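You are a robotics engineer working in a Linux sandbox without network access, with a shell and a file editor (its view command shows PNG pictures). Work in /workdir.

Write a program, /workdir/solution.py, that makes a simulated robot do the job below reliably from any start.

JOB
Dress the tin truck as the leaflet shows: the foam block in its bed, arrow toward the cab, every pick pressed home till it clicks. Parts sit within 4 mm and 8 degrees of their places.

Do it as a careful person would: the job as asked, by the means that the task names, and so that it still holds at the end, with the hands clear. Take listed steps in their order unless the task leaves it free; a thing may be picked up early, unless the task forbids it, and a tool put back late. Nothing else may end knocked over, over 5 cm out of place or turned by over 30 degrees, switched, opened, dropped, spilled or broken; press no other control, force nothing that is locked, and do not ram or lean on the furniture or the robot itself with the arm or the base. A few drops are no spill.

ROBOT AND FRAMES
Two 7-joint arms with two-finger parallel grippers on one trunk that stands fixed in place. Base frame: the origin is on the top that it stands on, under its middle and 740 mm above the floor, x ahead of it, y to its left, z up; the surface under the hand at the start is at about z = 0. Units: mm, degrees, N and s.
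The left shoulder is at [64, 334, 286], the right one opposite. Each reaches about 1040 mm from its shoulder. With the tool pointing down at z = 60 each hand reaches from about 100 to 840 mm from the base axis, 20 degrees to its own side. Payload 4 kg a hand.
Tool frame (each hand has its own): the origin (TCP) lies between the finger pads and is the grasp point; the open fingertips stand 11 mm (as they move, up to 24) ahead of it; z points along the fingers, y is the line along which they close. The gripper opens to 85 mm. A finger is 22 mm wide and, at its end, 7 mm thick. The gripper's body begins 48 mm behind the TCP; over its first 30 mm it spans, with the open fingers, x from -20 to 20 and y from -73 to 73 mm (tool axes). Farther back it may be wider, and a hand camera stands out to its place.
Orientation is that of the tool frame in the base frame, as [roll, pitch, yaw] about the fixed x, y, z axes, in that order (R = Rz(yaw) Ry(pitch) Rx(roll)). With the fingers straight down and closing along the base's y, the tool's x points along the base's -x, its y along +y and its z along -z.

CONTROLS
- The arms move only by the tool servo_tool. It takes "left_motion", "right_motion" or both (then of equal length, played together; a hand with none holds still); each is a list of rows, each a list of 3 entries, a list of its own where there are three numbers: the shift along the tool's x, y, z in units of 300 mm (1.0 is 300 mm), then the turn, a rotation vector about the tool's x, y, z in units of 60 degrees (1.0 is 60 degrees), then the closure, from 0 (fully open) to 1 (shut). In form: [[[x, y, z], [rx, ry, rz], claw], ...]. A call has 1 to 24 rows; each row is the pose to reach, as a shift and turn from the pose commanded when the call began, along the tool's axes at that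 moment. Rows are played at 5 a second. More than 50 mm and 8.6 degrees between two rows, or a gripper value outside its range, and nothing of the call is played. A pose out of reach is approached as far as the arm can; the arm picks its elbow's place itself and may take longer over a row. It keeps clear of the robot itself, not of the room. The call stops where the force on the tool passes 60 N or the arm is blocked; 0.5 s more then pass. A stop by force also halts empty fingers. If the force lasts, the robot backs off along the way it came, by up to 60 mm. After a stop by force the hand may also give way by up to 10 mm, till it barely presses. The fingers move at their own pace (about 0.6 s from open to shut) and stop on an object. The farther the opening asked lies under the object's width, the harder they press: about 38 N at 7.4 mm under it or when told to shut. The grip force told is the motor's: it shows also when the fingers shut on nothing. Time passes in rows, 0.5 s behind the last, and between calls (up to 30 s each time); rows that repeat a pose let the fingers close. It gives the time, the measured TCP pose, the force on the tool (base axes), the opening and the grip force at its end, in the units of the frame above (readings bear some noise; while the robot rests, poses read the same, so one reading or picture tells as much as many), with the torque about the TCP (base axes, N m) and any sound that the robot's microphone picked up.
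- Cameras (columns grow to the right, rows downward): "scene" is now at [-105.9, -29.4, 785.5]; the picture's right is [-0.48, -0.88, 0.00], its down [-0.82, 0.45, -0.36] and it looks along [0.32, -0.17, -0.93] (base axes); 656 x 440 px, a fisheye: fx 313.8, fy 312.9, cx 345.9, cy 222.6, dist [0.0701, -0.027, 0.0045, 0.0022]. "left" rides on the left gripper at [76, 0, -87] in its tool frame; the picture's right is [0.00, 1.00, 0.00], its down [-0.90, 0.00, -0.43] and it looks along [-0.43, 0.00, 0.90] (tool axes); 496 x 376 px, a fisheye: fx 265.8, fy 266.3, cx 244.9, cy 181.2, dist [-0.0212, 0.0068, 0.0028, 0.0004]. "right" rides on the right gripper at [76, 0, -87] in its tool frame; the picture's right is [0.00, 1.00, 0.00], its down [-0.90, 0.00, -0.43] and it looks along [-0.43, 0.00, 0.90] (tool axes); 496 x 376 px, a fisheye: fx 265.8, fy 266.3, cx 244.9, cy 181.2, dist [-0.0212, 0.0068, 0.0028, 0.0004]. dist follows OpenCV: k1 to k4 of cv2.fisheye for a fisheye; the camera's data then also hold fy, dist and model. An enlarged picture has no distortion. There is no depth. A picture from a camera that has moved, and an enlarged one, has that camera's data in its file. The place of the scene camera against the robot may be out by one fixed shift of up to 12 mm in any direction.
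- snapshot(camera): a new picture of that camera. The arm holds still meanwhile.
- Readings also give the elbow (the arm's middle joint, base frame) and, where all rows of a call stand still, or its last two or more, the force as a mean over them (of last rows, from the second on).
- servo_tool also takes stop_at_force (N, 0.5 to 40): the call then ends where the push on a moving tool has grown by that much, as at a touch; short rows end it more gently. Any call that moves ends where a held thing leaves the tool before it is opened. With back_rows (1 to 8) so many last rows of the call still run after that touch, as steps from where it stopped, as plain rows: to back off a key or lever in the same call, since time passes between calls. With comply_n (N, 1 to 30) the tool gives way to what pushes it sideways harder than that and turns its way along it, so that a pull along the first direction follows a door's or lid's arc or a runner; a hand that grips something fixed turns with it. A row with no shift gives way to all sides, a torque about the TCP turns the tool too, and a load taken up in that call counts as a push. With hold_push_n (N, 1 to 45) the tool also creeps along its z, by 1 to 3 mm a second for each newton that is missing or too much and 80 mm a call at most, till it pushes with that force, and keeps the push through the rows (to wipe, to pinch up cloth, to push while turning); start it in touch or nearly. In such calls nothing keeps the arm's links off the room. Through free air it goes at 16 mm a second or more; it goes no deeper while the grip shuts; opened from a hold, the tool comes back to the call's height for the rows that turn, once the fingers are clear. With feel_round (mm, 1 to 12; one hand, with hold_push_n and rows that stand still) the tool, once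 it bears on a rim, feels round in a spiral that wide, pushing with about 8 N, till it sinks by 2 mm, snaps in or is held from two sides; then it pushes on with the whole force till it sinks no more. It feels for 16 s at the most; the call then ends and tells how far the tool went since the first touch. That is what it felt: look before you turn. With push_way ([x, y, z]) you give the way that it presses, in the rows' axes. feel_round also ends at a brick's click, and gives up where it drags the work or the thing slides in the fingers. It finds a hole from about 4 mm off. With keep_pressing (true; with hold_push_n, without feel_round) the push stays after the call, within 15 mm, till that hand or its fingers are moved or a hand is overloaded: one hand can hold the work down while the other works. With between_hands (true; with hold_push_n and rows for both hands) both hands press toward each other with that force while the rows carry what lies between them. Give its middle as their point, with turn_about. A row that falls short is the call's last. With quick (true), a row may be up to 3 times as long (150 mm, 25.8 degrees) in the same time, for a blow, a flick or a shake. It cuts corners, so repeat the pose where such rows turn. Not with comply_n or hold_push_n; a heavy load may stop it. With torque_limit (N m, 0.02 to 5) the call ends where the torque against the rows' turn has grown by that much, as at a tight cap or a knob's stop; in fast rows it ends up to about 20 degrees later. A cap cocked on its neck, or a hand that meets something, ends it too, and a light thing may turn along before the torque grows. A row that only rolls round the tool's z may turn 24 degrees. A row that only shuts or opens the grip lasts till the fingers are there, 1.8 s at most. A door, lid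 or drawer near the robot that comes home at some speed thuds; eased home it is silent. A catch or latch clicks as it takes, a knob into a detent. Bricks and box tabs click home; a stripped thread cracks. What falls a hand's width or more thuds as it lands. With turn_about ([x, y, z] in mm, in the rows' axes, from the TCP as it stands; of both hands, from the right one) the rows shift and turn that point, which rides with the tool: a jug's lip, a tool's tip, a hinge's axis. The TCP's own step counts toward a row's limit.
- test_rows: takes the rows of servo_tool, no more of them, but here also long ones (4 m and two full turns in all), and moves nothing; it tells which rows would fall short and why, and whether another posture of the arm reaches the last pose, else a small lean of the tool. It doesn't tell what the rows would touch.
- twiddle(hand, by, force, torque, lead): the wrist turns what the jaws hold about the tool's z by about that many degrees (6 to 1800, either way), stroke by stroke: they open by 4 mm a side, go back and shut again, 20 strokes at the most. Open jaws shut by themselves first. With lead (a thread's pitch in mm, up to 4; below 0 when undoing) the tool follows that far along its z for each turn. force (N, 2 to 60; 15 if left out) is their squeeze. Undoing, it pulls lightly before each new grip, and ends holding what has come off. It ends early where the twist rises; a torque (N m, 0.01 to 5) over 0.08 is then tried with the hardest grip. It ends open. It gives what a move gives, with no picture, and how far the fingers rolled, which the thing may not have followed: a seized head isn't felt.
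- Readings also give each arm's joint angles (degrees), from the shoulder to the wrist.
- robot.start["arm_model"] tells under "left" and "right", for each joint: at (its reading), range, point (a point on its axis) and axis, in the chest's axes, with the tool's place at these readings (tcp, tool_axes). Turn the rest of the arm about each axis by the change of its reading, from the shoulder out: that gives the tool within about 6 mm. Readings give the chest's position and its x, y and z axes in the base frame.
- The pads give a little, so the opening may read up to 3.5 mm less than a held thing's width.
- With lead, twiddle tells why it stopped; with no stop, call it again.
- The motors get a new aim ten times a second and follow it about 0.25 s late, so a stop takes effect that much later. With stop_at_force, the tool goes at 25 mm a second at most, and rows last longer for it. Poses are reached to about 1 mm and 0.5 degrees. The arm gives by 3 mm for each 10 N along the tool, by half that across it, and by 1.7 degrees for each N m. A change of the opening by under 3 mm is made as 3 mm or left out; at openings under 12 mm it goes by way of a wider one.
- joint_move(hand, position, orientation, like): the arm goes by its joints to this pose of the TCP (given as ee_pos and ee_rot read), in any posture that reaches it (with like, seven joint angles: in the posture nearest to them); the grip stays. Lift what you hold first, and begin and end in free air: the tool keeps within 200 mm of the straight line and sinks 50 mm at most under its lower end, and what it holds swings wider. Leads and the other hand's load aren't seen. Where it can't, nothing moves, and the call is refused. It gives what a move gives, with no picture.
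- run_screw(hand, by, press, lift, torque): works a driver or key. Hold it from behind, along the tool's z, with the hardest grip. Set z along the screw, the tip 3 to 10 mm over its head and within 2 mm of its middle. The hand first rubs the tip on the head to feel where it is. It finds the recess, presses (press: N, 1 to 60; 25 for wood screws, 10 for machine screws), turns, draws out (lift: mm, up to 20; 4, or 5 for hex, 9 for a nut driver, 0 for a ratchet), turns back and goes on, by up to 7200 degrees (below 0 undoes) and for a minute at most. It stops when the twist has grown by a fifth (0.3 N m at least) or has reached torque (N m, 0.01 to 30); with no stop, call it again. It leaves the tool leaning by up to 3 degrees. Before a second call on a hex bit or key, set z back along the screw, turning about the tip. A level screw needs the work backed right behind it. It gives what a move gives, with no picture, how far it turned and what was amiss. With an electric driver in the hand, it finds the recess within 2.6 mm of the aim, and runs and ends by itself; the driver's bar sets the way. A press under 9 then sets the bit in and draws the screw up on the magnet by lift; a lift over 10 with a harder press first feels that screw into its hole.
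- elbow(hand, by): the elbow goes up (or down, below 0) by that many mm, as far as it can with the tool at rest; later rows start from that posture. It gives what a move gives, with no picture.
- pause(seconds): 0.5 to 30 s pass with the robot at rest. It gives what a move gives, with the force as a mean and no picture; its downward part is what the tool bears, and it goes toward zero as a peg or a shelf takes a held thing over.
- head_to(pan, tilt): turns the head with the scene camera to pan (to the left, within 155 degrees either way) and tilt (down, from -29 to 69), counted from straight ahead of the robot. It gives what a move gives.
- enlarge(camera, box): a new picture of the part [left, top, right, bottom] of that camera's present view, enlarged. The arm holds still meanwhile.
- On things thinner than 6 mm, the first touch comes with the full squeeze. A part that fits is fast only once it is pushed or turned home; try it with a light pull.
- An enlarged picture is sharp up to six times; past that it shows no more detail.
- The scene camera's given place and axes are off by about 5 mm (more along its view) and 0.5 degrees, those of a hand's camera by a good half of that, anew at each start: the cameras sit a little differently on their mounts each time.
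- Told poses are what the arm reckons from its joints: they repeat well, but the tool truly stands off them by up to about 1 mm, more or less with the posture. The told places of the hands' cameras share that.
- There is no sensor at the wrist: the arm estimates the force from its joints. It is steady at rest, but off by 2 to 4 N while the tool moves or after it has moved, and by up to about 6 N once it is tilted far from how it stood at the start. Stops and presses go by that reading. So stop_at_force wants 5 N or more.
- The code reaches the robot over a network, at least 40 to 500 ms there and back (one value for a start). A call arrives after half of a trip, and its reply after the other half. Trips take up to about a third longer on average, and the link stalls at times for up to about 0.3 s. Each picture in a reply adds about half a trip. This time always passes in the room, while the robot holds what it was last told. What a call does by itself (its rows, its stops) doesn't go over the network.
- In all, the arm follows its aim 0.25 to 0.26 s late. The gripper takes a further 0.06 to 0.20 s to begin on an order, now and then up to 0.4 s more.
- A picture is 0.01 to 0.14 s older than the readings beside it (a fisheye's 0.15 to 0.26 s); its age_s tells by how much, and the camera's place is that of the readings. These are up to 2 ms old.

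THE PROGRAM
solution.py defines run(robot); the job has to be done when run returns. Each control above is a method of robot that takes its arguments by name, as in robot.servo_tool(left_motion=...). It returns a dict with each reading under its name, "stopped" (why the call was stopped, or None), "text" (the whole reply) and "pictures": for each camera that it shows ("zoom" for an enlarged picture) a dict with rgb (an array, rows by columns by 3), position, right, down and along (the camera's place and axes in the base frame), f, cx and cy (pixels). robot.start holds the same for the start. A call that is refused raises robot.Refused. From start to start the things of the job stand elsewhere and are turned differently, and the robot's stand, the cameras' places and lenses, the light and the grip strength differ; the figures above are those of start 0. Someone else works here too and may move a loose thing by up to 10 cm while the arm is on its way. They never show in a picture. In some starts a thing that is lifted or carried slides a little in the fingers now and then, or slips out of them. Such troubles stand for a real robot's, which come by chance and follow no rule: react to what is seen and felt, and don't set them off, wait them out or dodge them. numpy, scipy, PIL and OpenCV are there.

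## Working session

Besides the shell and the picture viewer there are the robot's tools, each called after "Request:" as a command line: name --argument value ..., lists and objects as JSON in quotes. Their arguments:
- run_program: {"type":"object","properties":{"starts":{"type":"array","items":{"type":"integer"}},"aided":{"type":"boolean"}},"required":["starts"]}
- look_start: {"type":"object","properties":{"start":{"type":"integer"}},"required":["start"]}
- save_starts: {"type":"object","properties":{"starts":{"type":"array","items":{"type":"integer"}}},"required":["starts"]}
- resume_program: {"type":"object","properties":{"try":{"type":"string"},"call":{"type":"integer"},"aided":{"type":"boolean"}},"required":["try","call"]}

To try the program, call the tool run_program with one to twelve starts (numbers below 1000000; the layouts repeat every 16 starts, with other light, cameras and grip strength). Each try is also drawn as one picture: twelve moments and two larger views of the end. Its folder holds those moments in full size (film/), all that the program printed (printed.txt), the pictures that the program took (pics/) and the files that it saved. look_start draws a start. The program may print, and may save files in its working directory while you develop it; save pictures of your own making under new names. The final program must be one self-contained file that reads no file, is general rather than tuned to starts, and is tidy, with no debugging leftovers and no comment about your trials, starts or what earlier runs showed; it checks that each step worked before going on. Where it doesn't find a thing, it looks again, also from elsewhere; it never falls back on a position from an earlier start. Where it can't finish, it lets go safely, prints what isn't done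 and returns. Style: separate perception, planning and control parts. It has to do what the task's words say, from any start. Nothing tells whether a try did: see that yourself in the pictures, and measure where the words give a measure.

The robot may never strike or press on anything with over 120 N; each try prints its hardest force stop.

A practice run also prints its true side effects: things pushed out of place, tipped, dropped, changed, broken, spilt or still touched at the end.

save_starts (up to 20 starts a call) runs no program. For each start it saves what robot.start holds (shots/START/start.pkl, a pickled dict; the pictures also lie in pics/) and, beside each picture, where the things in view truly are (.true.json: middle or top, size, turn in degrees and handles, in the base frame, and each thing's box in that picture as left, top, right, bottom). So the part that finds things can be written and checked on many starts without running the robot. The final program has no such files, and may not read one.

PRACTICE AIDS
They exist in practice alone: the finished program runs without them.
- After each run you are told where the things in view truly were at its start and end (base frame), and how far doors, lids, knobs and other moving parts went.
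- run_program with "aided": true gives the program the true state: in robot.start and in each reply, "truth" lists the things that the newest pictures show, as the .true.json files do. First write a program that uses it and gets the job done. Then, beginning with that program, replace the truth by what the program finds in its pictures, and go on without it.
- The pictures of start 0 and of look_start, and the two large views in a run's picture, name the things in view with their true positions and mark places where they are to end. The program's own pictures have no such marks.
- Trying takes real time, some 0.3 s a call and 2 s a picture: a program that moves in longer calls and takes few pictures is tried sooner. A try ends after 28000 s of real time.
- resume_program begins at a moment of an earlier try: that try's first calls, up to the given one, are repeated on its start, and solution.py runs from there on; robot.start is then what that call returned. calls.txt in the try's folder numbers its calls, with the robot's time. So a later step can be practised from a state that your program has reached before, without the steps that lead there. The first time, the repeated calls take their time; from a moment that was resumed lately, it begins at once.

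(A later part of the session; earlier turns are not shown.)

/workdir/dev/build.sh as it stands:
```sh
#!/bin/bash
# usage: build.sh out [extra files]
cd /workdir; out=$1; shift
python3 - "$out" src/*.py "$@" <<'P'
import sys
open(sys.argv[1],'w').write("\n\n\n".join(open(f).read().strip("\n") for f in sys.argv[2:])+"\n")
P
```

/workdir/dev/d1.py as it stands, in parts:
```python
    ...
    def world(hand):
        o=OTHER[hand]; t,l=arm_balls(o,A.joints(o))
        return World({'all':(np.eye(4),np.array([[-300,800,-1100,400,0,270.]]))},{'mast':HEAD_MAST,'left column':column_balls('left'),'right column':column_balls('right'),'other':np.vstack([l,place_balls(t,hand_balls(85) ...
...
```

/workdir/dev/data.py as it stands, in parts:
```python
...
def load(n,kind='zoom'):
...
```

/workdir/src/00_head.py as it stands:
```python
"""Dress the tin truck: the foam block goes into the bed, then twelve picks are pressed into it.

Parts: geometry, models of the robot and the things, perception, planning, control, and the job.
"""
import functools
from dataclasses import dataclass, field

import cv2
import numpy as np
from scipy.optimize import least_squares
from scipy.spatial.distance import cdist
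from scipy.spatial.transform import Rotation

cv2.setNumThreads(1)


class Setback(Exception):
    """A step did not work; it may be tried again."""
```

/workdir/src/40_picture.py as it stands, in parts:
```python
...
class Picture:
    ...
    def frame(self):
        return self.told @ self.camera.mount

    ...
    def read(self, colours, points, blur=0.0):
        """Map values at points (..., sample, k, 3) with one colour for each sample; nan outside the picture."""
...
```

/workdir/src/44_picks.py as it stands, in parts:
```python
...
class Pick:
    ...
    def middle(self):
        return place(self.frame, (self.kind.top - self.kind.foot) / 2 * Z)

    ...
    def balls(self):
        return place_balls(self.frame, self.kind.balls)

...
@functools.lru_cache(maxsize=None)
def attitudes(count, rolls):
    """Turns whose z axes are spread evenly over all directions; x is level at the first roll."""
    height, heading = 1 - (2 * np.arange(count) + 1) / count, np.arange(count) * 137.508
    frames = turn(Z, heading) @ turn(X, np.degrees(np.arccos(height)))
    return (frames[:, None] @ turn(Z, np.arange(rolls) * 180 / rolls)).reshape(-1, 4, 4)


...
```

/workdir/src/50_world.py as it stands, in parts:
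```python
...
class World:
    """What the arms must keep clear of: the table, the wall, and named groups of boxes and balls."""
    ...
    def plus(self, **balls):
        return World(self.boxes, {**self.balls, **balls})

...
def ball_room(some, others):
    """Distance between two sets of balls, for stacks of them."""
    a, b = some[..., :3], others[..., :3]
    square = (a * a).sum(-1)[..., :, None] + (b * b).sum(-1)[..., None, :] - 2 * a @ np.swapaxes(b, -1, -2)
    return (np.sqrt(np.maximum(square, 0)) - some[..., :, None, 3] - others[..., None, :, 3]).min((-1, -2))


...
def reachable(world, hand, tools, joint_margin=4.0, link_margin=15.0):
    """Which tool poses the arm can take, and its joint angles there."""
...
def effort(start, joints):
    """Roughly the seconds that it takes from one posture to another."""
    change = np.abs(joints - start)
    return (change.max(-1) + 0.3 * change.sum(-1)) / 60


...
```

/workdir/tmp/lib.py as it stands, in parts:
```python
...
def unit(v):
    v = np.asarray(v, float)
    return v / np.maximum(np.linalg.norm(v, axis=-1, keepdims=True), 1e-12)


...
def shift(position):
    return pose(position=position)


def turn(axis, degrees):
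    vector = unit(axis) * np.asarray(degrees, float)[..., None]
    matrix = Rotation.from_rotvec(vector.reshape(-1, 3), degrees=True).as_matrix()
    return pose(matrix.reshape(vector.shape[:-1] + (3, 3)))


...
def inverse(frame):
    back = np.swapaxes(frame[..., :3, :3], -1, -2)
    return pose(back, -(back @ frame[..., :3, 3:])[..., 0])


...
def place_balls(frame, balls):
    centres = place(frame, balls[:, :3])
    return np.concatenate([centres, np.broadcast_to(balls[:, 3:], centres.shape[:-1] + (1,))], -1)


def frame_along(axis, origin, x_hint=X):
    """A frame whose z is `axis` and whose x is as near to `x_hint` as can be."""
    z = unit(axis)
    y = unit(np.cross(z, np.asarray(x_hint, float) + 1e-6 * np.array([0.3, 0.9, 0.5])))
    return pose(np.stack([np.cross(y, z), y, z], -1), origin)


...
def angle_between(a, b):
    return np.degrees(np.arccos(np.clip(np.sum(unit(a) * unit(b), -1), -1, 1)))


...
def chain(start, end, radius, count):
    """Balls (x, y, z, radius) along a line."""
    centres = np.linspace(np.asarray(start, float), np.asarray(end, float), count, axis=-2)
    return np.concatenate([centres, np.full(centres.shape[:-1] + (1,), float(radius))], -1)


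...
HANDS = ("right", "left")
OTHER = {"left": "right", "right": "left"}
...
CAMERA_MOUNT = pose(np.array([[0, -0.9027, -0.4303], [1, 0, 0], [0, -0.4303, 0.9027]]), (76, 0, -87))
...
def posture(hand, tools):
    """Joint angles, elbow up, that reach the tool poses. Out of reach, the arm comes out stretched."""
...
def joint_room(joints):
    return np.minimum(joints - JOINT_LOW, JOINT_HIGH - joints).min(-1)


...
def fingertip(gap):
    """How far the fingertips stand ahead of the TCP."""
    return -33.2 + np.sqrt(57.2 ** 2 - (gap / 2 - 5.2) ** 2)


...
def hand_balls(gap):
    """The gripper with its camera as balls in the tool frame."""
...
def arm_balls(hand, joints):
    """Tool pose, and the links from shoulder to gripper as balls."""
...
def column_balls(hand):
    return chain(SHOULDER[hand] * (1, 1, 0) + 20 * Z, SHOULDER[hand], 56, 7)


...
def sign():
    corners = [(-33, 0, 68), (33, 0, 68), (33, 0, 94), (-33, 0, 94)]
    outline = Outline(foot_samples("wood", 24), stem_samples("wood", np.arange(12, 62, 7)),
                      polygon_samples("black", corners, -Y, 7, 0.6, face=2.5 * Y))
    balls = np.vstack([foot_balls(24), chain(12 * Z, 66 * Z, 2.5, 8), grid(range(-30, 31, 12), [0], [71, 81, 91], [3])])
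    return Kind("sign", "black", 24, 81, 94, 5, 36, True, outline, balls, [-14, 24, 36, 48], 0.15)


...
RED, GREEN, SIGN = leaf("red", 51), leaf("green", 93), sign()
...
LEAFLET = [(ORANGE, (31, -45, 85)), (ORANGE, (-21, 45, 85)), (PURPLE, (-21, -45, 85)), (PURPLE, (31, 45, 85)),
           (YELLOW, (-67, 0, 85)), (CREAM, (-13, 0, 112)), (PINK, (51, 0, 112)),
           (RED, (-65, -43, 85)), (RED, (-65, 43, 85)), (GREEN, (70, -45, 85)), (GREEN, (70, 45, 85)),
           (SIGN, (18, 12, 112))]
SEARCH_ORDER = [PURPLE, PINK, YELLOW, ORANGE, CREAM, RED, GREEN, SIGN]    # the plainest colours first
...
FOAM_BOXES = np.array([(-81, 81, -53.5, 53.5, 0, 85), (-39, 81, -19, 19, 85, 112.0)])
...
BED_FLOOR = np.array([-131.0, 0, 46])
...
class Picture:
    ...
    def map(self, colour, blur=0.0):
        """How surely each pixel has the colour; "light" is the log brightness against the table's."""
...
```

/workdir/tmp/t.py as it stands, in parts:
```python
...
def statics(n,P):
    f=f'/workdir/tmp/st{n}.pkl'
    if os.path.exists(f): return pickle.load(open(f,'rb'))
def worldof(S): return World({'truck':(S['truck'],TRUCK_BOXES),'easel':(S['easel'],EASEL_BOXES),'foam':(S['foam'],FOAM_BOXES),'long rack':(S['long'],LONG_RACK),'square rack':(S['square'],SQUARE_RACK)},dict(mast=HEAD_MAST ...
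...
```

```bash
cd /workdir && export OMP_NUM_THREADS=1 OPENBLAS_NUM_THREADS=1
cat > src/54_grips.py <<'E'
# =============================================================================
# Planning: how to take a pick, pass it between the hands, and bring it to its hole
# =============================================================================

STAND_OFF, LIFT = 55.0, 70.0
HANDOVER_COST = 6.0
ROLLS = np.arange(0, 360, 15.0)
MEETING_SPOTS = np.array([(x, y, z) for x, z in ((170, 230), (200, 320), (330, 330)) for y in (-130, 0, 110)], float)


@dataclass(eq=False)
class Grip:
    """A way to hold a pick."""
    part: str             # "head" or "stem"
    tool: np.ndarray      # the tool's pose in the pick's frame
    width: float          # of what lies between the fingers
    opening: float        # of the fingers as they come
    bite: float           # how far the fingertips reach past the middle of that
    cost: float

    @property
    def release(self):
        """The opening that lets the pick go."""
        return max(self.width + 6, 14)


@dataclass(eq=False)
class Taking:
    hand: str
    grip: Grip
    departure: np.ndarray    # the shifts that bring the pick clear
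    cost: float


@dataclass(eq=False)
class Insertion:
    frame: np.ndarray        # of the pick when it is home
    short: float             # how far short of home the fingers let it go
    cost: float


def make_grip(part, height, lean, roll, width, opening, bite, cost):
    """The hand leans from the pick's axis toward its x; at a lean above zero the camera is on the tip's side."""
    tool = turn(Z, roll) @ shift(height * Z) @ turn(Y, lean) @ turn(X, 180) @ shift((bite - fingertip(width)) * Z)
    return Grip(part, tool, width, opening, bite, cost)


def spun(grip, rolls):
    return [replace(grip, tool=tool) for tool in turn(Z, rolls) @ grip.tool]


@functools.lru_cache(maxsize=None)
def planting_grips(kind):
    """Grips on the head from which the tip can be seen and guided."""
    if kind.flat:
        return [make_grip("head", kind.top - (13 if kind is SIGN else 22), lean, roll, kind.girth, 24, 9,
                          abs(lean - 10) / 25) for lean in (-30, -15, 0, 15, 30, 45) for roll in (0, 180)]
    return [make_grip("head", kind.head, lean, 0, kind.girth, kind.girth + 14, 9, abs(lean - 28) / 12)
            for lean in (18, 28, 38, 48)]


@functools.lru_cache(maxsize=None)
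def passing_grips(kind):
    """Grips, at one roll, that serve to hand a pick on."""
    grips = [make_grip("stem", height, lean, 0, 5, opening, 10,
                       abs(abs(lean) - 90) / 30 + 0.5 * (height < 0 and kind.flat) + 2 * (opening < 20))
             for height in kind.bare for lean in (-110, -90, -70, 70, 90, 110) for opening in (22, 14)]
    grips = [grip for grip in grips if ball_room(place_balls(grip.tool, hand_balls(grip.width)),
                                                 kind.balls[np.abs(kind.balls[:, 3] - 2.5) + np.abs(kind.balls[:, 0]) > 0]) > 0]
    if not kind.flat:
        grips += [make_grip("head", kind.head, lean, 0, kind.girth, kind.girth + spare, 10, 0.5 + 2 * (spare < 10))
                  for lean in (-135, -115, -90, -65, -35, 0, 65, 90, 115, 135) for spare in (14, 8)]
    return grips


def grips_on(pick):
    """All grips on a pick, among them those whose fingers close along a level line."""
    kind, up = pick.kind, pick.frame[2, :3]
    rolls = ROLLS + np.degrees(np.arctan2(up[1], up[0]))
    grips = [turned for grip in passing_grips(kind) for turned in spun(grip, rolls)]
    return grips + [turned for grip in planting_grips(kind) for turned in ([grip] if kind.flat else spun(grip, rolls))]


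def backed(tools, distances):
    """The tool poses drawn back along their fingers, as (pose, distance)."""
    return tools[..., None, :, :] @ shift(-np.outer(distances, Z))


def posture_cost(joints):
    return 0.1 * np.maximum(0, 20 - joint_room(joints))


def departures(world, pick):
    """Ways, as shifts, along which a pick comes clear: straight up, or first a stretch over the table."""
    heading = np.degrees(np.arctan2(pick.frame[1, 2], pick.frame[0, 2]))
    sides = turn(Z, heading + np.array([0, 180, 90, 270, 45, 135, 225, 315]))[:, :3, 0]
    stretches = [0 * Z] + [side * length + 1.5 * Z for length in (20, 45, 80, 120, 170) for side in sides]
    ways = np.array([np.vstack([np.linspace(0 * Z, stretch, 9), np.linspace(stretch, stretch + LIFT * Z, 7)[1:]])
                     for stretch in stretches])
    gaps = world.gaps(place_balls(shift(ways), pick.balls), 10, table=False)
    scrape = np.maximum(0, np.minimum(gaps[:, :1], 0) - gaps).max((1, 2))
    costs = 0.03 * np.linalg.norm(stretches, axis=1) + 0.4 * scrape
    return [(costs[k], ways[k]) for k in np.argsort(costs) if scrape[k] < scrape.min() + 7][:4]


def takings(world, hand, pick):
    """The ways in which a hand can take a pick from where it rests, the cheapest first."""
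    found, ways, grips = [], departures(world, pick), grips_on(pick)
    for width, opening in {(grip.width, grip.opening) for grip in grips}:
        some = np.array([grip for grip in grips if (grip.width, grip.opening) == (width, opening)])
        tools = pick.frame @ np.array([grip.tool for grip in some])
        both = place_balls(tools, np.vstack([hand_balls(width), hand_balls(opening)]))
        back = np.maximum(0, 0.6 - (both[..., 2] - both[..., 3]).min(1)) / np.maximum(-tools[:, 2, 2], 0.05)
        bites = np.array([grip.bite for grip in some]) - back
        tools = tools @ shift(-np.outer(back, Z))
        good = (bites > (1.5 if width < 10 else 7)) & (tools[:, 2, 2] < -0.15)
        some, tools, bites = some[good], tools[good], bites[good]
        good, joints = reachable(world, hand, backed(tools, [0, STAND_OFF]))
        good = good.all(1) & (effort(joints[:, 0], joints[:, 1]) < 1)
        for grip, tool, bite, ends in zip(some[good], tools[good], bites[good], joints[good]):
            room = world.room(place_balls(backed(tool, [0, 10, 22, 36, STAND_OFF]), hand_balls(opening)), 12, False).min()
            if room < 1.5:
                continue
            for toll, way in ways:
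                carried = shift(way[2::2]) @ tool
                if (world.room(place_balls(carried, hand_balls(width)), 12, False).min() > 1
                        and reachable(world, hand, carried[[3, -1]])[0].all()):
                    cost = (grip.cost + toll + 0.5 * max(0, 9 - room) + 0.6 * max(0, 6 - bite)
                            + posture_cost(ends).max() + 2 * (1 + tool[2, 2]) ** 2)
                    grip = replace(grip, tool=inverse(pick.frame) @ tool, bite=bite, cost=0.0)
                    found.append(Taking(hand, grip, way[[8, -1]], cost))
                    break
    return sorted(found, key=lambda taking: taking.cost)


def best_insertion(world, hand, kind, grip, hole, start=None):
    """The best way to bring a pick so held into the hole, or None."""
    if grip.part != "head" or grip.tool[2, 2] > -0.55:
        return None
    frames = hole @ turn(Z, np.array([0.0, 180.0]) if kind.flat else np.arange(0, 360, 7.5))
    good, joints = reachable(world, hand, shift(np.outer([-6, 90], Z)) @ (frames @ grip.tool)[:, None], 6.0)
    good = good.all(1) & (effort(joints[:, 0], joints[:, 1]) < 1)
    frames, joints, best = frames[good], joints[good], None
    for depth, toll in [(kind.foot, 0)] if kind.flat else [(21, 0), (17, 0.5), (14, 1.5), (11, 4)]:
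        tools = shift((kind.foot - depth) * Z) @ frames @ grip.tool
        coming = place_balls(shift(np.outer([0, 10, 22, 36, 55, 80], Z)) @ tools[:, None], hand_balls(grip.width))
        going = place_balls(backed(tools, [0, 10, 22, 36]), hand_balls(grip.release))
        room = world.room(np.concatenate([coming, going], 1), 10).min(1)
        costs = toll + 0.7 * np.maximum(0, 6 - room) + posture_cost(joints).max(1)
        if start is not None:
            costs += 0.2 * effort(start, joints[:, 0])
        for k in np.flatnonzero(room > 0.5):
            if best is None or costs[k] < best.cost:
                best = Insertion(frames[k], kind.foot - depth, costs[k])
    return best


def handover_room(giver, takers):
    """The room between two hands on one pick while the second comes and the first goes, for each taker's grip."""
    tools, taker = np.array([grip.tool for grip in takers]), takers[0]
    going = place_balls(backed(giver.tool, [0, 15, 35]), hand_balls(giver.release + 4))
    giving = np.vstack([place_balls(giver.tool, hand_balls(giver.width)), *going])
    taking = np.vstack([hand_balls(taker.width),
                        *place_balls(shift(-np.outer([0, 15, 35], Z)), hand_balls(taker.opening))])
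    return KDTreeBalls(giving).room(place_balls(tools, taking))


def find_meeting(world, hand, kind, giver, taker, starts):
    """The pick's frame at which the other hand can best take it over, or None. `starts` are the arms' joints."""
    frames = shift(MEETING_SPOTS)[:, None] @ attitudes(120, 18, 360) @ shift(-kind.head * Z)
    frames, costs, postures = frames.reshape(-1, 4, 4), np.zeros(frames.size // 16), []
    frames = frames[((frames @ giver.tool)[:, 2, 2] < 0.2) & ((frames @ taker.tool)[:, 2, 2] < 0.2)]
    for side, grip in ((hand, giver), (OTHER[hand], taker)):
        frames = frames[joint_room(posture(side, frames @ grip.tool)) > 10]
    costs = 0.006 * frames[:, 2, 3]
    for side, grip in ((hand, giver), (OTHER[hand], taker)):
        joints = posture(side, frames @ grip.tool)
        costs += 0.4 * effort(starts[side], joints) + posture_cost(joints) + (frames @ grip.tool @ CAMERA_MOUNT)[:, 2, 2]
    order = np.argsort(costs)[:600]
    for part in np.array_split(frames[order], 10):
        arms, good = [], np.ones(len(part), bool)
        for side, grip in ((hand, giver), (OTHER[hand], taker)):
            tools = backed(part @ grip.tool, [0, STAND_OFF + 20])
            reach, joints = reachable(world, side, tools, 8.0, 30.0)
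            hands = place_balls(tools, hand_balls(grip.opening))
            good &= reach.all(1) & (effort(joints[:, 0], joints[:, 1]) < 1) & (world.room(hands).min(1) > 35)
            arms.append((arm_balls(side, joints[:, 0])[1], hands[:, 0]))
        (links, gripper), (other_links, other_gripper) = arms
        good &= ball_room(links, np.concatenate([other_links, other_gripper], 1)) > 30
        good &= (ball_room(gripper, other_links) > 30) & (world.room(place_balls(part, kind.balls)) > 35)
        if good.any():
            return part[good.argmax()]
    return None


class Relay:
    """Finds the chain of grips that leads from a pick's first grip to its hole."""

    def __init__(self, world, kind, hole, starts):
        self.world, self.kind, self.hole, self.starts = world, kind, hole, starts
        self.last = {}
        for hand in HANDS:
            ways = [(grip, best_insertion(world, hand, kind, grip, hole)) for grip in planting_grips(kind)]
            self.last[hand] = [replace(grip, cost=grip.cost + way.cost) for grip, way in ways if way]

    def takers(self, giver, grips, rolls):
        """Those of the grips, at their best rolls, that can take over from `giver`; the cheapest first."""
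        found = []
        for grip in grips:
            turned = spun(grip, rolls)
            room = handover_room(giver, turned)
            spread = angle_between(giver.tool[:3, 2], np.array([other.tool[:3, 2] for other in turned]))
            costs = grip.cost + HANDOVER_COST + 0.4 * np.maximum(0, 12 - room) + 0.03 * np.abs(spread - 105)
            found += [replace(turned[k], cost=costs[k]) for k in np.argsort(costs + 99 * (room < 3))[:2] if room[k] >= 3]
        return sorted(found, key=lambda grip: grip.cost)

    def chains(self, hand, grip, handovers):
        """Lists of the grips that may follow `grip` with that many handovers, with their costs."""
        if handovers == 0:
            way = best_insertion(self.world, hand, self.kind, grip, self.hole) if sees_tip(self.kind, grip) else None
            return [(way.cost, [])] if way else []
        if handovers == 1:
            rolls = np.zeros(1) if self.kind.flat else ROLLS
            return [(taker.cost, [taker]) for taker in self.takers(grip, self.last[OTHER[hand]], rolls)[:4]]
        middles = [middle for middle in passing_grips(self.kind) if middle.cost < 0.6]
        return [(middle.cost + cost, [middle, *rest]) for middle in self.takers(grip, middles, ROLLS[::2])[:4]
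                for cost, rest in self.chains(OTHER[hand], middle, 1)[:2]]

    def can_meet(self, hand, grips):
        for giver, taker in zip(grips, grips[1:]):
            if find_meeting(self.world, hand, self.kind, giver, taker, self.starts) is None:
                return False
            hand = OTHER[hand]
        return True

    def best(self, options):
        """The best of some takings, and the grips that follow it."""
        best = (np.inf, None, None)
        for handovers in range(3):
            hopeful = [option for option in options if option.cost + handovers * HANDOVER_COST < best[0]]
            chains = [(option.cost + cost, option, rest) for option in hopeful[:(40, 12, 4)[handovers]]
                      for cost, rest in self.chains(option.hand, option.grip, handovers)]
            for cost, option, rest in sorted(chains, key=lambda chain: chain[0])[:8]:
                if cost < best[0] and self.can_meet(option.hand, [option.grip, *rest]):
                    best = (cost, option, rest)
        if best[1] is None:
            raise Setback(f"no way to bring the {self.kind.name} to its hole")
        return best


def sees_tip(kind, grip):
    """Whether a grip leaves the stem in the view of the hand's own camera."""
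    eye = (grip.tool @ CAMERA_MOUNT)[:3, 3]
    return kind.flat or angle_between(eye - kind.head * Z, Z) > 50
E
python3 - <<'E'
p='/workdir/src/54_grips.py'; s=open(p).read()
s=s.replace("    return KDTreeBalls(giving).room(place_balls(tools, taking))\n","""    fingers = World(balls={"giver": giving[giving[:, 3] < 12]}).room(place_balls(tools, taking[taking[:, 3] < 12]), 12, False)
    return np.minimum(fingers, np.minimum(ball_room(place_balls(tools, taking[taking[:, 3] >= 12]), giving),
                                          ball_room(place_balls(tools, taking), giving[giving[:, 3] >= 12])))
""")
s=s.replace("""    frames, costs, postures = frames.reshape(-1, 4, 4), np.zeros(frames.size // 16), []
""","""    frames = frames.reshape(-1, 4, 4)
""")
open(p,'w').write(s)
p='/workdir/src/44_picks.py'; s=open(p).read()
s=s.replace("def attitudes(count, rolls):","def attitudes(count, rolls, sweep=180):").replace("np.arange(rolls) * 180 / rolls","np.arange(rolls) * sweep / rolls")
open(p,'w').write(s)
p='/workdir/src/00_head.py'; s=open(p).read()
s=s.replace("import dataclass, field","import dataclass, field, replace")
open(p,'w').write(s)
E
cat > tmp/pl.py <<'E'
import sys,time; sys.path[:0]=['/workdir/dev','/workdir/tmp']
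from data import *
from t import statics,worldof
PARK={'left':shift([350,270,420])@turn(X,180)@turn(Z,180),'right':shift([300,-620,420])@turn(X,180)@turn(Z,180)}
def lean(g): 
    z=-g.tool[:3,2]; a=angle_between(z,Z); return round(a*(1 if g.tool[2,0]<0 else -1))
for n in map(int,sys.argv[1:]):
    S=statics(n,None); W=worldof(S); picks=[Pick(SEARCH_ORDER[k],f,s) for k,f,s in pickle.load(open(f'/workdir/tmp/pk{n}.pkl','rb')) if SEARCH_ORDER[k] is not SIGN]
    picks.append(Pick(SIGN,S['square']@shift([0,37.5*np.sign((S['square']@shift([0,1,0]))[0,3]-S['square'][0,3])*-1,34])))
    for p in picks:
        b=p.balls; low=(b[:,2]-b[:,3]).min()
        if low<12 and abs(p.frame[2,2])<.9:
            if p.kind.flat and abs(p.frame[2,2])<.12:
                a=unit(p.frame[:3,2]*(1,1,0))-0.025*Z; p.frame=frame_along(a,[*p.frame[:2,3],6.8],np.cross(a,Z))
            else: p.frame=shift(-low*Z)@p.frame
    foam=S['truck']@shift(BED_FLOOR); W.boxes['foam']=(foam,FOAM_BOXES)
    W=W.plus(**{h+' column':column_balls(h) for h in HANDS}); seated={}
    starts={h:posture(h,PARK[h]) for h in HANDS}; out=[]; t0=time.time()
    for i,(kind,hole) in enumerate(LEAFLET):
        c=[p for p in picks if p.kind is kind]
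        if c:
            p=c[0]; picks.remove(p); w=W.plus(**seated,**{f'l{k}':q.balls for k,q in enumerate(picks)})
            t=time.time(); opts=sorted(sum((takings(w,h,p) for h in HANDS),[]),key=lambda o:o.cost); t1=time.time()
            R=Relay(w,kind,foam@shift(hole),starts); t2=time.time()
            try:
                cost,o,rest=R.best(opts); out.append('%s:%s %s%d%s c%.0f'%(kind.name[:3],o.hand[0].upper(),o.grip.part[0],lean(o.grip),''.join('>%s%d'%(g.part[0],lean(g)) for g in rest),cost)+(' drag' if np.linalg.norm(o.departure[0])>3 else ''))
            except Setback as e: out.append('%s:FAIL(%d opts, last %d/%d)'%(kind.name[:3],len(opts),len(R.last['left']),len(R.last['right'])))
            if len(sys.argv)==2: print(out[-1],'%.1f %.1f %.1f'%(t1-t,t2-t1,time.time()-t2),{h:[(lean(g),round(g.cost,1)) for g in R.last[h]] for h in HANDS})
        seated[f's{i}']=place_balls(foam@shift(hole),kind.balls)
    print(n,' | '.join(out),round(time.time()-t0),flush=True)
E
python3 tmp/pl.py 16 2>&1 | sed 's/np.float64//g'
```

```text
ora:R s-70>h28 c10 0.2 1.1 0.9 {'right': [(18, (3.7)), (28, (2.7)), (38, (1.7)), (48, (3.0))], 'left': [(18, (4.8)), (28, (2.6)), (38, (3.1)), (48, (4.3))]}
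ora:L s90>h28 c6 0.7 0.8 0.6 {'right': [(18, (0.8)), (28, (0.0)), (38, (0.8)), (48, (2.1))], 'left': [(18, (0.8)), (28, (0.0)), (38, (2.3)), (48, (2.4))]}
pur:R h28 c5 0.5 0.9 0.9 {'right': [(18, (5.7)), (28, (4.1)), (38, (4.8)), (48, (5.4))], 'left': [(18, (8.0)), (28, (4.5)), (38, (5.8)), (48, (6.6))]}
pur:R s-90>h28 c11 0.4 0.9 0.4 {'right': [(28, (4.9)), (38, (5.7)), (48, (8.3))], 'left': [(18, (5.9)), (28, (5.0))]}
yel:R s-90>h28 c6 0.4 0.8 0.7 {'right': [(18, (0.8)), (28, (0.0)), (38, (0.8)), (48, (1.7))], 'left': [(18, (0.8)), (28, (0.0)), (38, (3.2)), (48, (7.9))]}
cre:L s90>h28 c6 0.5 0.8 0.7 {'right': [(18, (0.8)), (28, (0.0)), (38, (0.8)), (48, (1.8))], 'left': [(18, (0.8)), (28, (0.0)), (38, (0.8)), (48, (1.7))]}
pin:R s90>h18 c7 0.3 0.9 0.4 {'right': [(18, (0.8)), (28, (0.5)), (38, (1.4)), (48, (2.1))], 'left': [(18, (0.8)), (28, (3.6))]}
red:R s90>h30 c10 drag 0.1 0.1 0.1 {'right': [(-30, (1.6)), (-30, (1.6)), (-15, (1.0)), (-15, (1.0)), (0, (0.4)), (0, (0.4)), (15, (0.2)), (15, (0.2)), (30, (0.8)), (30, (0.8)), (45, (1.4)), (45, (1.4))], 'left': [(-30, (1.6)), (-30, (1.6)), (30, (0.8)), (30, (0.8)), (45, (1.4)), (45, (1.4))]}
red:L s-70>h15 c12 drag 0.1 0.1 0.1 {'right': [(-30, (1.6)), (-30, (1.6)), (-15, (1.0)), (-15, (1.0)), (0, (0.4)), (0, (0.4)), (15, (0.2)), (15, (0.2)), (30, (0.8)), (30, (0.8)), (45, (1.4)), (45, (1.4))], 'left': [(-30, (1.6)), (-30, (1.6)), (-15, (2.0)), (-15, (2.0)), (15, (1.2)), (15, (1.2)), (30, (0.8)), (30, (0.8)), (45, (2.2)), (45, (2.2))]}
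gre:R s90>h15 c7 0.3 0.1 0.1 {'right': [(-30, (1.6)), (-30, (1.6)), (-15, (1.0)), (-15, (1.0)), (0, (0.4)), (0, (0.4)), (15, (0.2)), (15, (0.2)), (30, (0.8)), (30, (0.8)), (45, (1.4)), (45, (1.4))], 'left': [(-30, (1.6)), (-30, (1.6)), (-15, (1.0)), (-15, (1.0)), (15, (0.2)), (15, (0.2)), (30, (0.8)), (30, (0.8)), (45, (1.4)), (45, (1.4))]}
gre:R s90>h15 c15 0.1 0.1 0.1 {'right': [(-30, (1.6)), (-30, (1.6)), (-15, (1.0)), (-15, (1.0)), (0, (0.4)), (0, (0.4)), (15, (0.2)), (15, (0.2)), (30, (0.8)), (30, (0.8)), (45, (1.8)), (45, (1.8))], 'left': [(-30, (1.6)), (-30, (1.6)), (-15, (1.0)), (-15, (1.0)), (0, (1.2)), (0, (1.2)), (15, (0.4)), (15, (0.4)), (30, (0.8)), (30, (0.8)), (45, (1.7)), (45, (1.7))]}
sig:R h15 c0 0.2 0.1 0.0 {'right': [(-30, (1.6)), (-30, (1.6)), (-15, (1.0)), (-15, (1.0)), (0, (0.4)), (0, (0.4)), (15, (0.2)), (15, (0.2)), (30, (0.8)), (30, (0.8)), (45, (1.4)), (45, (1.4))], 'left': [(-30, (5.0)), (-30, (5.0)), (-15, (1.0)), (-15, (1.0)), (15, (0.4)), (15, (0.4)), (30, (4.2)), (30, (4.2))]}
16 ora:R s-70>h28 c10 | ora:L s90>h28 c6 | pur:R h28 c5 | pur:R s-90>h28 c11 | yel:R s-90>h28 c6 | cre:L s90>h28 c6 | pin:R s90>h18 c7 | red:R s90>h30 c10 drag | red:L s-70>h15 c12 drag | gre:R s90>h15 c7 | gre:R s90>h15 c15 | sig:R h15 c0 15
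```

```bash
cd /workdir && export OMP_NUM_THREADS=1 OPENBLAS_NUM_THREADS=1; (python3 tmp/pl.py 17 18 19 20 21 22 23 > tmp/a.txt 2>&1 & sleep 2; python3 tmp/pl.py 24 25 26 27 28 29 30 31 > tmp/b.txt 2>&1; wait); cat tmp/a.txt tmp/b.txt | sed 's/ | /|/g'
```

```text
17 ora:L s-90>h38 c8|ora:R s90>h28 c6|pur:R h28 c5|pur:FAIL(80 opts, last 0/3)|yel:R s90>h28 c6|cre:R s-90>h28 c6|pin:R s70>h18 c16 drag|red:R s90>h30 c15 drag|red:R s90>h-15 c8|gre:FAIL(0 opts, last 12/12)|gre:R s90>h0 c8|sig:R h15 c0 14
18 ora:R h38 c3|ora:L s-90>h28 c6|pur:R s-90>h28 c10|pur:R h28 c5|yel:R s-90>h28 c6|cre:R s90>h28 c6|pin:R s-70>h18 c8|red:FAIL(0 opts, last 6/12)|red:R s-90>h-15 c8|gre:R s-90>h15 c11|gre:R s110>h30 c15|sig:R h15 c0 14
19 ora:L s-90>h38 c8|ora:R h38 c2|pur:R s-90>h28 c10|pur:R h48 c9|yel:R s-90>h28 c6|cre:R s-90>h28 c6|pin:R s90>h18 c7|red:L s90>h15 c7|red:R s-70>h-15 c12|gre:R s90>h15 c9 drag|gre:R s110>h0 c13 drag|sig:R h15 c0 13
20 ora:L s-90>h38 c8|ora:L s90>h28 c6|pur:L h48 c7|pur:L s90>h28 c11|yel:R s-90>h28 c6|cre:R s-90>h28 c6|pin:R h28 c2|red:L s90>h15 c7|red:R s-90>h-15 c8|gre:R s-90>h15 c15 drag|gre:R s-90>h30 c8|sig:R h15 c0 14
21 ora:L s90>h38 c8|ora:R s-90>h28 c6|pur:R s-90>h28 c10|pur:L s90>h28 c12|yel:FAIL(0 opts, last 4/4)|cre:L s-90>h28 c6|pin:R h18 c1|red:R s-90>h30 c8|red:R s-90>h-15 c8|gre:R s110>h15 c9|gre:R s-90>h0 c8|sig:R h15 c0 15
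22 ora:R s90>h28 c9|ora:R h38 c1|pur:R s90>h28 c10|pur:R s-90>h28 c10|yel:R h28 c0|cre:R s90>h28 c6|pin:R h115>h18 c8|red:R s-90>h30 c8|red:L s-90>h15 c7|gre:R s-90>h15 c14|gre:R s90>h15 c8|sig:R h15 c0 18
23 ora:L s-90>h38 c8|ora:R h28 c3 drag|pur:R s90>h28 c10|pur:FAIL(104 opts, last 0/3)|yel:R h48 c4|cre:FAIL(0 opts, last 4/4)|pin:R s-90>h18 c7|red:R s-90>h30 c9|red:R s90>h-15 c8|gre:R s-90>h15 c7|gre:R s90>h0 c7|sig:R h15 c0 14
24 ora:R h38 c3|ora:R s-90>h28 c6|pur:L s-90>h28 c10|pur:L s90>h28 c12|yel:R s-90>h28 c6|cre:R h28 c0|pin:R s-90>h18 c7|red:L s-90>h15 c7|red:FAIL(0 opts, last 6/12)|gre:R s-90>h15 c7|gre:R s90>h0 c8|sig:R h15 c0 15
25 ora:L s-90>h38 c8|ora:L h48 c2|pur:R s-90>h28 c11|pur:L s-90>h28 c11|yel:R s-90>h28 c10|cre:R s90>h28 c6|pin:R h28 c1|red:L s-90>h15 c7|red:R s90>h30 c8|gre:FAIL(0 opts, last 10/12)|gre:R s70>h15 c12|sig:R h15 c0 15
26 ora:L s90>h38 c8|ora:R h28 c0|pur:R s-90>h28 c13|pur:R s90>h28 c11|yel:R s-90>h28 c6|cre:R h-115>h28 c7|pin:R s110>h18 c8|red:R s90>h30 c8|gre:R s-90>h15 c7|gre:R s-90>h15 c7|sig:R h15 c0 13
27 ora:L s-90>h38 c8|ora:L s-90>h28 c6|pur:R h28 c5|pur:R s-90>h28 c10|yel:R h28 c0|cre:L s-90>h28 c6|pin:R h28 c5|red:R s90>h15 c8|red:R s90>h30 c8|gre:R s110>h15 c9|gre:R s90>h0 c9|sig:R h15 c1 17
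28 ora:L s90>h38 c8|ora:R s-90>h28 c6|pur:R h48 c5|pur:L s-90>h28 c12|yel:R h28 c2|cre:L s90>h28 c6|pin:R h18 c2|red:R s110>h30 c10|red:R s-90>h-15 c8|gre:R s-90>h15 c8|gre:R s90>h0 c9 drag|sig:R h15 c0 15
29 ora:R s-70>h28 c13|ora:R s90>h28 c6|pur:R s90>h28 c10|pur:R s-90>h28 c10|yel:L h28 c1|cre:R s-90>h28 c6|pin:R h48 c6|red:R s-90>h15 c7|red:R h15 c2 drag|gre:L s-90>h15 c7|gre:R s-90>h0 c8|sig:R h15 c0 14
30 ora:L s-90>h38 c8|ora:R s90>h28 c6|pur:R s90>h28 c11|pur:L s-90>h28 c11|yel:R s-90>h28 c6|cre:R s-90>h28 c6|pin:R h48 c3|red:FAIL(0 opts, last 6/12)|gre:R s90>h15 c9|sig:R h15 c0 14
31 ora:L s-90>h38 c8|ora:R h38 c1|pur:R s-90>h28 c10|pur:R s90>h18 c12|yel:R s90>h28 c6|cre:R h28 c0|pin:R s-90>h18 c7|red:L s90>h15 c7|red:R h15 c2 drag|gre:R s110>h15 c11|gre:R s-90>h0 c8|sig:R h15 c0 14
```

```bash
cd /workdir && export OMP_NUM_THREADS=1 OPENBLAS_NUM_THREADS=1; python3 - <<'E'
import pickle,numpy as np
np.set_printoptions(precision=3,suppress=True)
D=pickle.load(open('runs/013_start16/s.pkl','rb'))
for d in D[:2]: print({k:(v.shape if k=='rgb' else v) for k,v in d.items() if k not in('truth','tool')})
P=pickle.load(open('runs/009_start6/p.pkl','rb'))
for k,d in P.items(): print(k,{k:(v.shape if k=='rgb' else v) for k,v in d.items() if k not in('truth','tool')})
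s=pickle.load(open('shots/0/start.pkl','rb')); print(s.keys())
E
cat dev/e6.py; sed -n 60,137p dev/base.py
```

```text
{'position': array([499.4, -82.5, 509.3]), 'right': array([-0.866, -0.499, -0.004]), 'down': array([-0.485,  0.839,  0.246]), 'along': array([-0.119,  0.215, -0.969]), 'f': 265.8, 'cx': 244.9, 'cy': 181.2, 'fy': 266.3, 'dist': array([-0.021,  0.007,  0.003,  0.   ]), 'model': 'fisheye', 'age_s': 0.187, 'rgb': (376, 496, 3), 'camera': 'left', 'kind': 'full'}
{'position': array([499.4, -82.3, 509.4]), 'right': array([-0.866, -0.499, -0.004]), 'down': array([-0.485,  0.839,  0.245]), 'along': array([-0.119,  0.215, -0.969]), 'f': 436.0, 'cx': 247.6, 'cy': 399.4, 'age_s': 0.179, 'rgb': (496, 496, 3), 'camera': 'left', 'kind': 'zoom'}
g {'position': array([ 492.4, -125.8,  153.3]), 'right': array([ 1.   , -0.001, -0.009]), 'down': array([ 0.003, -0.903,  0.429]), 'along': array([-0.008, -0.429, -0.903]), 'f': 403.7, 'cx': 246.3, 'cy': 138.8, 'age_s': 0.182, 'rgb': (496, 496, 3), 'L': (array([458.7,  38.1, 392. ]), array([[-1.   , -0.002,  0.   ],
       [-0.002,  1.   , -0.002],
       [ 0.   , -0.002, -1.   ]])), 'R': (array([ 491.6, -202.4,   66.5]), array([[ 0.   ,  1.   , -0.007],
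       [ 1.   ,  0.   ,  0.002],
       [ 0.002, -0.007, -1.   ]]))}
own {'position': array([ 350. , -225.8,  298.3]), 'right': array([ 1.   ,  0.007, -0.004]), 'down': array([ 0.008, -0.901,  0.433]), 'along': array([-0.001, -0.433, -0.901]), 'f': 476.0, 'cx': 252.6, 'cy': 171.0, 'age_s': 0.177, 'rgb': (496, 496, 3), 'L': (array([ 445.7, -187.3,  246.5]), array([[ 0.48 ,  0.763, -0.432],
       [ 0.566, -0.646, -0.512],
       [-0.67 ,  0.001, -0.742]])), 'R': (array([ 350.4, -302.5,  211.9]), array([[-0.007,  1.   , -0.003],
       [ 1.   ,  0.007, -0.002],
       [-0.002, -0.003, -1.   ]]))}
obs {'position': array([519.4, -99.4, 260. ]), 'right': array([ 0.763, -0.646,  0.   ]), 'down': array([-0.245, -0.29 ,  0.925]), 'along': array([-0.598, -0.706, -0.38 ]), 'f': 1095.6, 'cx': 249.4, 'cy': 173.8, 'age_s': 0.215, 'rgb': (496, 496, 3), 'L': (array([ 445.7, -187.3,  246.5]), array([[ 0.48 ,  0.763, -0.432],
       [ 0.566, -0.646, -0.512],
       [-0.67 ,  0.001, -0.742]])), 'R': (array([ 350.4, -302.5,  211.9]), array([[-0.007,  1.   , -0.003],
       [ 1.   ,  0.007, -0.002],
       [-0.002, -0.003, -1.   ]]))}
obs3 {'position': array([519.4, -99.4, 260.2]), 'right': array([ 0.763, -0.646,  0.001]), 'down': array([-0.246, -0.289,  0.925]), 'along': array([-0.598, -0.706, -0.38 ]), 'f': 1151.1, 'cx': 249.5, 'cy': 250.9, 'age_s': 0.219, 'rgb': (496, 496, 3), 'L': (array([ 445.6, -187.2,  246.6]), array([[ 0.48 ,  0.763, -0.432],
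       [ 0.566, -0.646, -0.512],
       [-0.67 ,  0.001, -0.742]])), 'R': (array([ 349. , -301. ,  189.5]), array([[ 0.002,  1.   ,  0.002],
       [ 1.   , -0.002,  0.005],
       [ 0.005,  0.002, -1.   ]]))}
obs2 {'position': array([519.4, -99.4, 260.1]), 'right': array([ 0.763, -0.646,  0.   ]), 'down': array([-0.246, -0.289,  0.925]), 'along': array([-0.598, -0.706, -0.38 ]), 'f': 1151.1, 'cx': 249.5, 'cy': 250.9, 'age_s': 0.214, 'rgb': (496, 496, 3), 'L': (array([ 445.6, -187.3,  246.6]), array([[ 0.48 ,  0.763, -0.432],
       [ 0.566, -0.646, -0.512],
       [-0.67 ,  0.001, -0.742]])), 'R': (array([ 349.3, -300.5,  156.8]), array([[ 0.003,  1.   ,  0.005],
       [ 1.   , -0.004,  0.009],
       [ 0.009,  0.005, -1.   ]]))}
obs4 {'position': array([519.4, -99.4, 260. ]), 'right': array([ 0.763, -0.646, -0.   ]), 'down': array([-0.245, -0.29 ,  0.925]), 'along': array([-0.598, -0.706, -0.38 ]), 'f': 1141.9, 'cx': 249.8, 'cy': 253.2, 'age_s': 0.226, 'rgb': (496, 496, 3), 'L': (array([ 445.6, -187.3,  246.5]), array([[ 0.479,  0.763, -0.433],
       [ 0.565, -0.646, -0.513],
       [-0.672,  0.001, -0.741]])), 'R': (array([ 349. , -302.5,  280.7]), array([[ 0.003,  1.   ,  0.   ],
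       [ 1.   , -0.003,  0.003],
       [ 0.003, -0.   , -1.   ]]))}
dict_keys(['stopped', 'text', 'time_s', 'left_ee_pos', 'left_ee_rot', 'left_wrist_force', 'left_wrist_torque', 'left_finger_gap', 'left_grasp_force', 'left_joint angles', 'left_elbow', 'right_ee_pos', 'right_ee_rot', 'right_wrist_force', 'right_wrist_torque', 'right_finger_gap', 'right_grasp_force', 'right_joint angles', 'right_elbow', 'chest position', 'chest axes', 'head pan, tilt', 'pictures', 'arm_model'])
def run(robot):
    c=Ctl(robot); P={}
    robot.start.setdefault('pictures',{})
    robot.start['pictures']['left']=robot.start['pictures']['right']=robot.snapshot(camera='right')['pictures']['right']
    def keep(n,r):
        P[n]=dict(r['pictures']['zoom'],L=c.pose('left'),R=c.pose('right'),truth=r['truth'])
        print(n,[(t['centre'],t['tilt']) for t in truth(r,'yellow')+truth(r,'foam')])
    def say(r,n=''): print(n,r['right_ee_pos'],r['right_wrist_force'],r['right_finger_gap'],r['right_grasp_force'],r['stopped'],r.get('heard',''))
    R=Rz(-90)@DOWN
    Y=np.array([492,-202,0.])
    c.move('right',Y+[0,0,300],R)
    c.grip('right',65)
    c.move('right',Y+[0,0,66],R,step=30)
    say(c.grip('right',0))
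    c.move('right',Y+[0,0,130],R,step=10)
    H=np.array([348,-234,46.])+Rz(91.2)@[-67.5,0,85]
    c.move('right',Y+[0,0,260],R)
    c.move('right',H+[0,0,80],R)
    jmove(c,'left',*aim([520,-160,270],H+[0,0,20],(0,0,-1)))
    c.move('right',H+[0,0,64],R)
    def rel(*ds):
        rows=[];p=np.zeros(3)
        for d,n in ds:
            for k in range(n): rows.append([list(R.T@(p+np.array(d)*(k+1)/n)/300),[0,0,0],1])
            p=p+d
        c.last=robot.servo_tool(right_motion=rows); return c.last
    keep('own',zoom(c,'right',H+[0,0,20],40)); keep('obs',zoom(c,'left',H+[0,0,10],40))
    rel(([-4,0,0],1))
    good=[]
    for i in range(7):
        say(c.last,'up%d'%i)
        r=rel(([0,0,-7],4),([0,0,0],2)); say(r,'   down')
        if r['right_wrist_force'][2]<3.5:
            r=rel(([0,0,-4],3),([0,0,0],2)); say(r,'   deeper')
            if r['right_wrist_force'][2]<5: good.append(i)
            rel(([0,0,11],2),([0.8,0,0],1),([0,0,0],1))
        else: rel(([0,0,7],2),([0.8,0,0],1),([0,0,0],1))
    keep('own2',zoom(c,'right',H+[0,0,20],40)); keep('obs2',zoom(c,'left',H+[0,0,10],40))
    if good:
        rel(([-0.8*(7-np.mean(good)),0,0],2))
        say(rel(([0,0,-12],6),([0,0,0],2)))
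        for i in range(22):
            r=rel(([0,0,-(3 if i<4 else 1)],1),([0,0,0],2)); say(r)
            if r['right_wrist_force'][2]>28 or r.get('heard'): break
        print(r['text'][-300:])
        keep('obs3',zoom(c,'left',H+[0,0,20],60))
        say(c.grip('right',55))
        c.move('right',H+[0,0,150],R)
        keep('obs4',zoom(c,'left',H+[0,0,20],60))
    pickle.dump(P,open('p.pkl','wb'))
        for _ in range(8):
            t2=th*th; th=rd/(1+t2*(k[0]+t2*(k[1]+t2*(k[2]+t2*k[3]))))
        d=np.stack([x/rd*np.sin(th),y/rd*np.sin(th),np.cos(th)],-1)
    else:
        d=np.stack([x,y,np.ones_like(x)],-1); d/=np.linalg.norm(d,axis=-1,keepdims=True)
    return d@np.array([p['right'],p['down'],p['along']])
def onz(p,uv,z):
    d=rays(p,uv); return p['position']+d*((z-p['position'][2])/d[...,2])[...,None]
def tri(obs):
    A=np.zeros((3,3));b=np.zeros(3)
    for p,uv in obs:
        d=rays(p,uv); M=np.eye(3)-np.outer(d,d); A+=M; b+=M@p['position']
    return np.linalg.solve(A,b)
SIGNS={'left':np.array([-1,1,1,1,1,1,1.]),'right':np.array([1,1,-1,1,-1,1,-1.])}
SH={'left':np.array([60,330,286.]),'right':np.array([60,-330,286.])}
LIM=np.array([175,126,175,145,175,117,175.])
def ik_all(h,p,R):
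    L1,L2,L3=420.8,314.3,309.5
    w=np.asarray(p,float)-R[:,2]*L3-SH[h]; d=np.linalg.norm(w)
    c4=(d*d-L1*L1-L2*L2)/(2*L1*L2)
    if abs(c4)>1: return np.zeros((0,7))
    q4=np.arccos(c4); n=w/d; u=np.array([0,0,1.])-n*n[2]; u/=np.linalg.norm(u); v=np.cross(n,u)
    a=(d*d+L1*L1-L2*L2)/(2*d); r=np.sqrt(L1*L1-a*a); out=[]
    for psi in np.radians(np.arange(-80,81,10)):
        e=n*a+r*(u*np.cos(psi)+v*np.sin(psi)); z=e/L1; y=np.cross(e,w-e); y/=np.linalg.norm(y); A=np.array([np.cross(y,z),y,z]).T
        B=(A@Ry(np.degrees(q4))).T@R@np.diag([-1,-1,1.])
        e1=Rot.from_matrix(A).as_euler('ZYZ',degrees=True); e2=Rot.from_matrix(B).as_euler('ZYZ',degrees=True)
        for f1 in (0,1):
            for f2 in (0,1):
                a1=e1 if not f1 else np.array([e1[0]+180,-e1[1],e1[2]+180]); a2=e2 if not f2 else np.array([e2[0]+180,-e2[1],e2[2]+180])
                q=(np.r_[a1,np.degrees(q4),a2]*SIGNS[h]+180)%360-180
                out.append(np.r_[q,np.degrees(psi)])
    return np.array(out)
def jmove(c,h,p,R):
    Q=ik_all(h,p,R); q0=np.array(c.last[h+'_joint angles'])
    m=(LIM-abs(Q[:,:7])).min(1)
    cost=abs(Q[:,:7]-q0).sum(1)*0.1+abs(Q[:,7])*0.3-np.minimum(m,25)*3+1000*(m<0)
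    q=Q[np.argmin(cost),:7]
    t=c.last['time_s']
    try: c.last=c.r.joint_move(hand=h,position=list(map(float,p)),orientation=list(map(float,R2rpy(R))),like=list(map(float,q)))
    except c.r.Refused as e:
        print('REFUSED',e,np.round(q0),np.round(q)); return c.move(h,p,R)
    p1,R1=c.pose(h)
    print('jmove',h,np.round(p),'err',np.round(p1-p,1),round(Rot.from_matrix(R1.T@R).magnitude()*57.3,1),np.round(q),c.last[h+'_joint angles'],c.last['stopped'],round(c.last['time_s']-t,1))
    return c.last
def aim(pos,target,up=(0,0,1)):
    """tool pose with camera at pos looking at target, camera on the 'up' side of the tool"""
    a=np.asarray(target,float)-pos; a/=np.linalg.norm(a); d=-(np.array(up,float)-a*np.dot(a,up)); d/=np.linalg.norm(d)
    R=np.array([np.cross(d,a),d,a]).T@CAM_R.T
    R=Rot.from_matrix(R).as_matrix()
    return np.asarray(pos,float)-R@CAM_P,R
HOLES=np.array([[70,-45,85],[31,-45,85],[-21,-45,85],[-65,-43,85],[-67,0,85],[-65,43,85],[-21,45,85],[31,45,85],[70,45,85],[51,0,112],[18,12,112],[-13,0,112.]])
def find_ring(p,X,R,reach=9,S=4.):
    n=int((reach+9)*S); g=(np.arange(2*n+1)-n)/S
    U,V=np.meshgrid(g,g); uv=project(p,X+U[...,None]*R[:,0]+V[...,None]*R[:,1]).astype('f4')
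    h,w=p['rgb'].shape[:2]; c=uv[n,n]
    if not (8<c[0]<w-8 and 8<c[1]<h-8): return None
    im=cv2.remap(p['rgb'],uv[...,0],uv[...,1],cv2.INTER_CUBIC,borderMode=cv2.BORDER_REPLICATE).astype('f4')
    L=np.log(im+8); m=int(8.5*S); r=np.hypot(U,V)[n-m:n+m+1,n-m:n+m+1]
    k=lambda a,b:(lambda t:(t/t.sum()).astype('f4'))(np.clip((r-a)*S+.5,0,1)*np.clip((b-r)*S+.5,0,1))
    f=lambda K,I:cv2.filter2D(I,-1,K)
    core,ring,out=f(k(-1,2.6),L),f(k(3.8,6.2),L),f(k(7.2,8.4),L)
    var=np.sqrt(np.maximum(f(k(3.8,6.2),L*L)-ring**2,0).sum(-1))
    sc=np.linalg.norm(ring-out,axis=-1)+0.6*(ring-core).sum(-1)/1.73-2*var
    sc[np.hypot(U,V)>reach]=-9
    j,i=np.unravel_index(np.argmax(sc),sc.shape); c=np.array([i,j],float)
    A=np.linspace(0,2*np.pi,48,endpoint=False); D=np.stack([np.cos(A),np.sin(A)],-1); rr=np.arange(4.7,8.8,0.125)
    for _ in range(2):
        q=(c+D[:,None]*rr[None,:,None]*S).astype('f4'); pr=cv2.remap(im,q[...,0],q[...,1],cv2.INTER_LINEAR)
        gr=np.diff(pr,axis=1); dirn=np.median(pr[:,-6:].mean(1)-pr[:,:6].mean(1),axis=0); gr=np.maximum(gr@dirn,0)**3
        e=(gr*(rr[1:]+rr[:-1])/2).sum(1)/(gr.sum(1)+1e-9)
        M=np.c_[D,np.ones(48)]; wt=np.ones(48)
        for _ in range(5):
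            x=np.linalg.lstsq(M*wt[:,None],e*wt,rcond=None)[0]; res=e-M@x; wt=1/(1+(res/0.25)**2)
        c=c+x[:2]*S
    q=(c-n)/S
    return project(p,X+q[0]*R[:,0]+q[1]*R[:,1]),sc[j,i],x[2],np.median(abs(res))
def truth(r,name): return [t for t in r['truth'] if name in t['name']]
```

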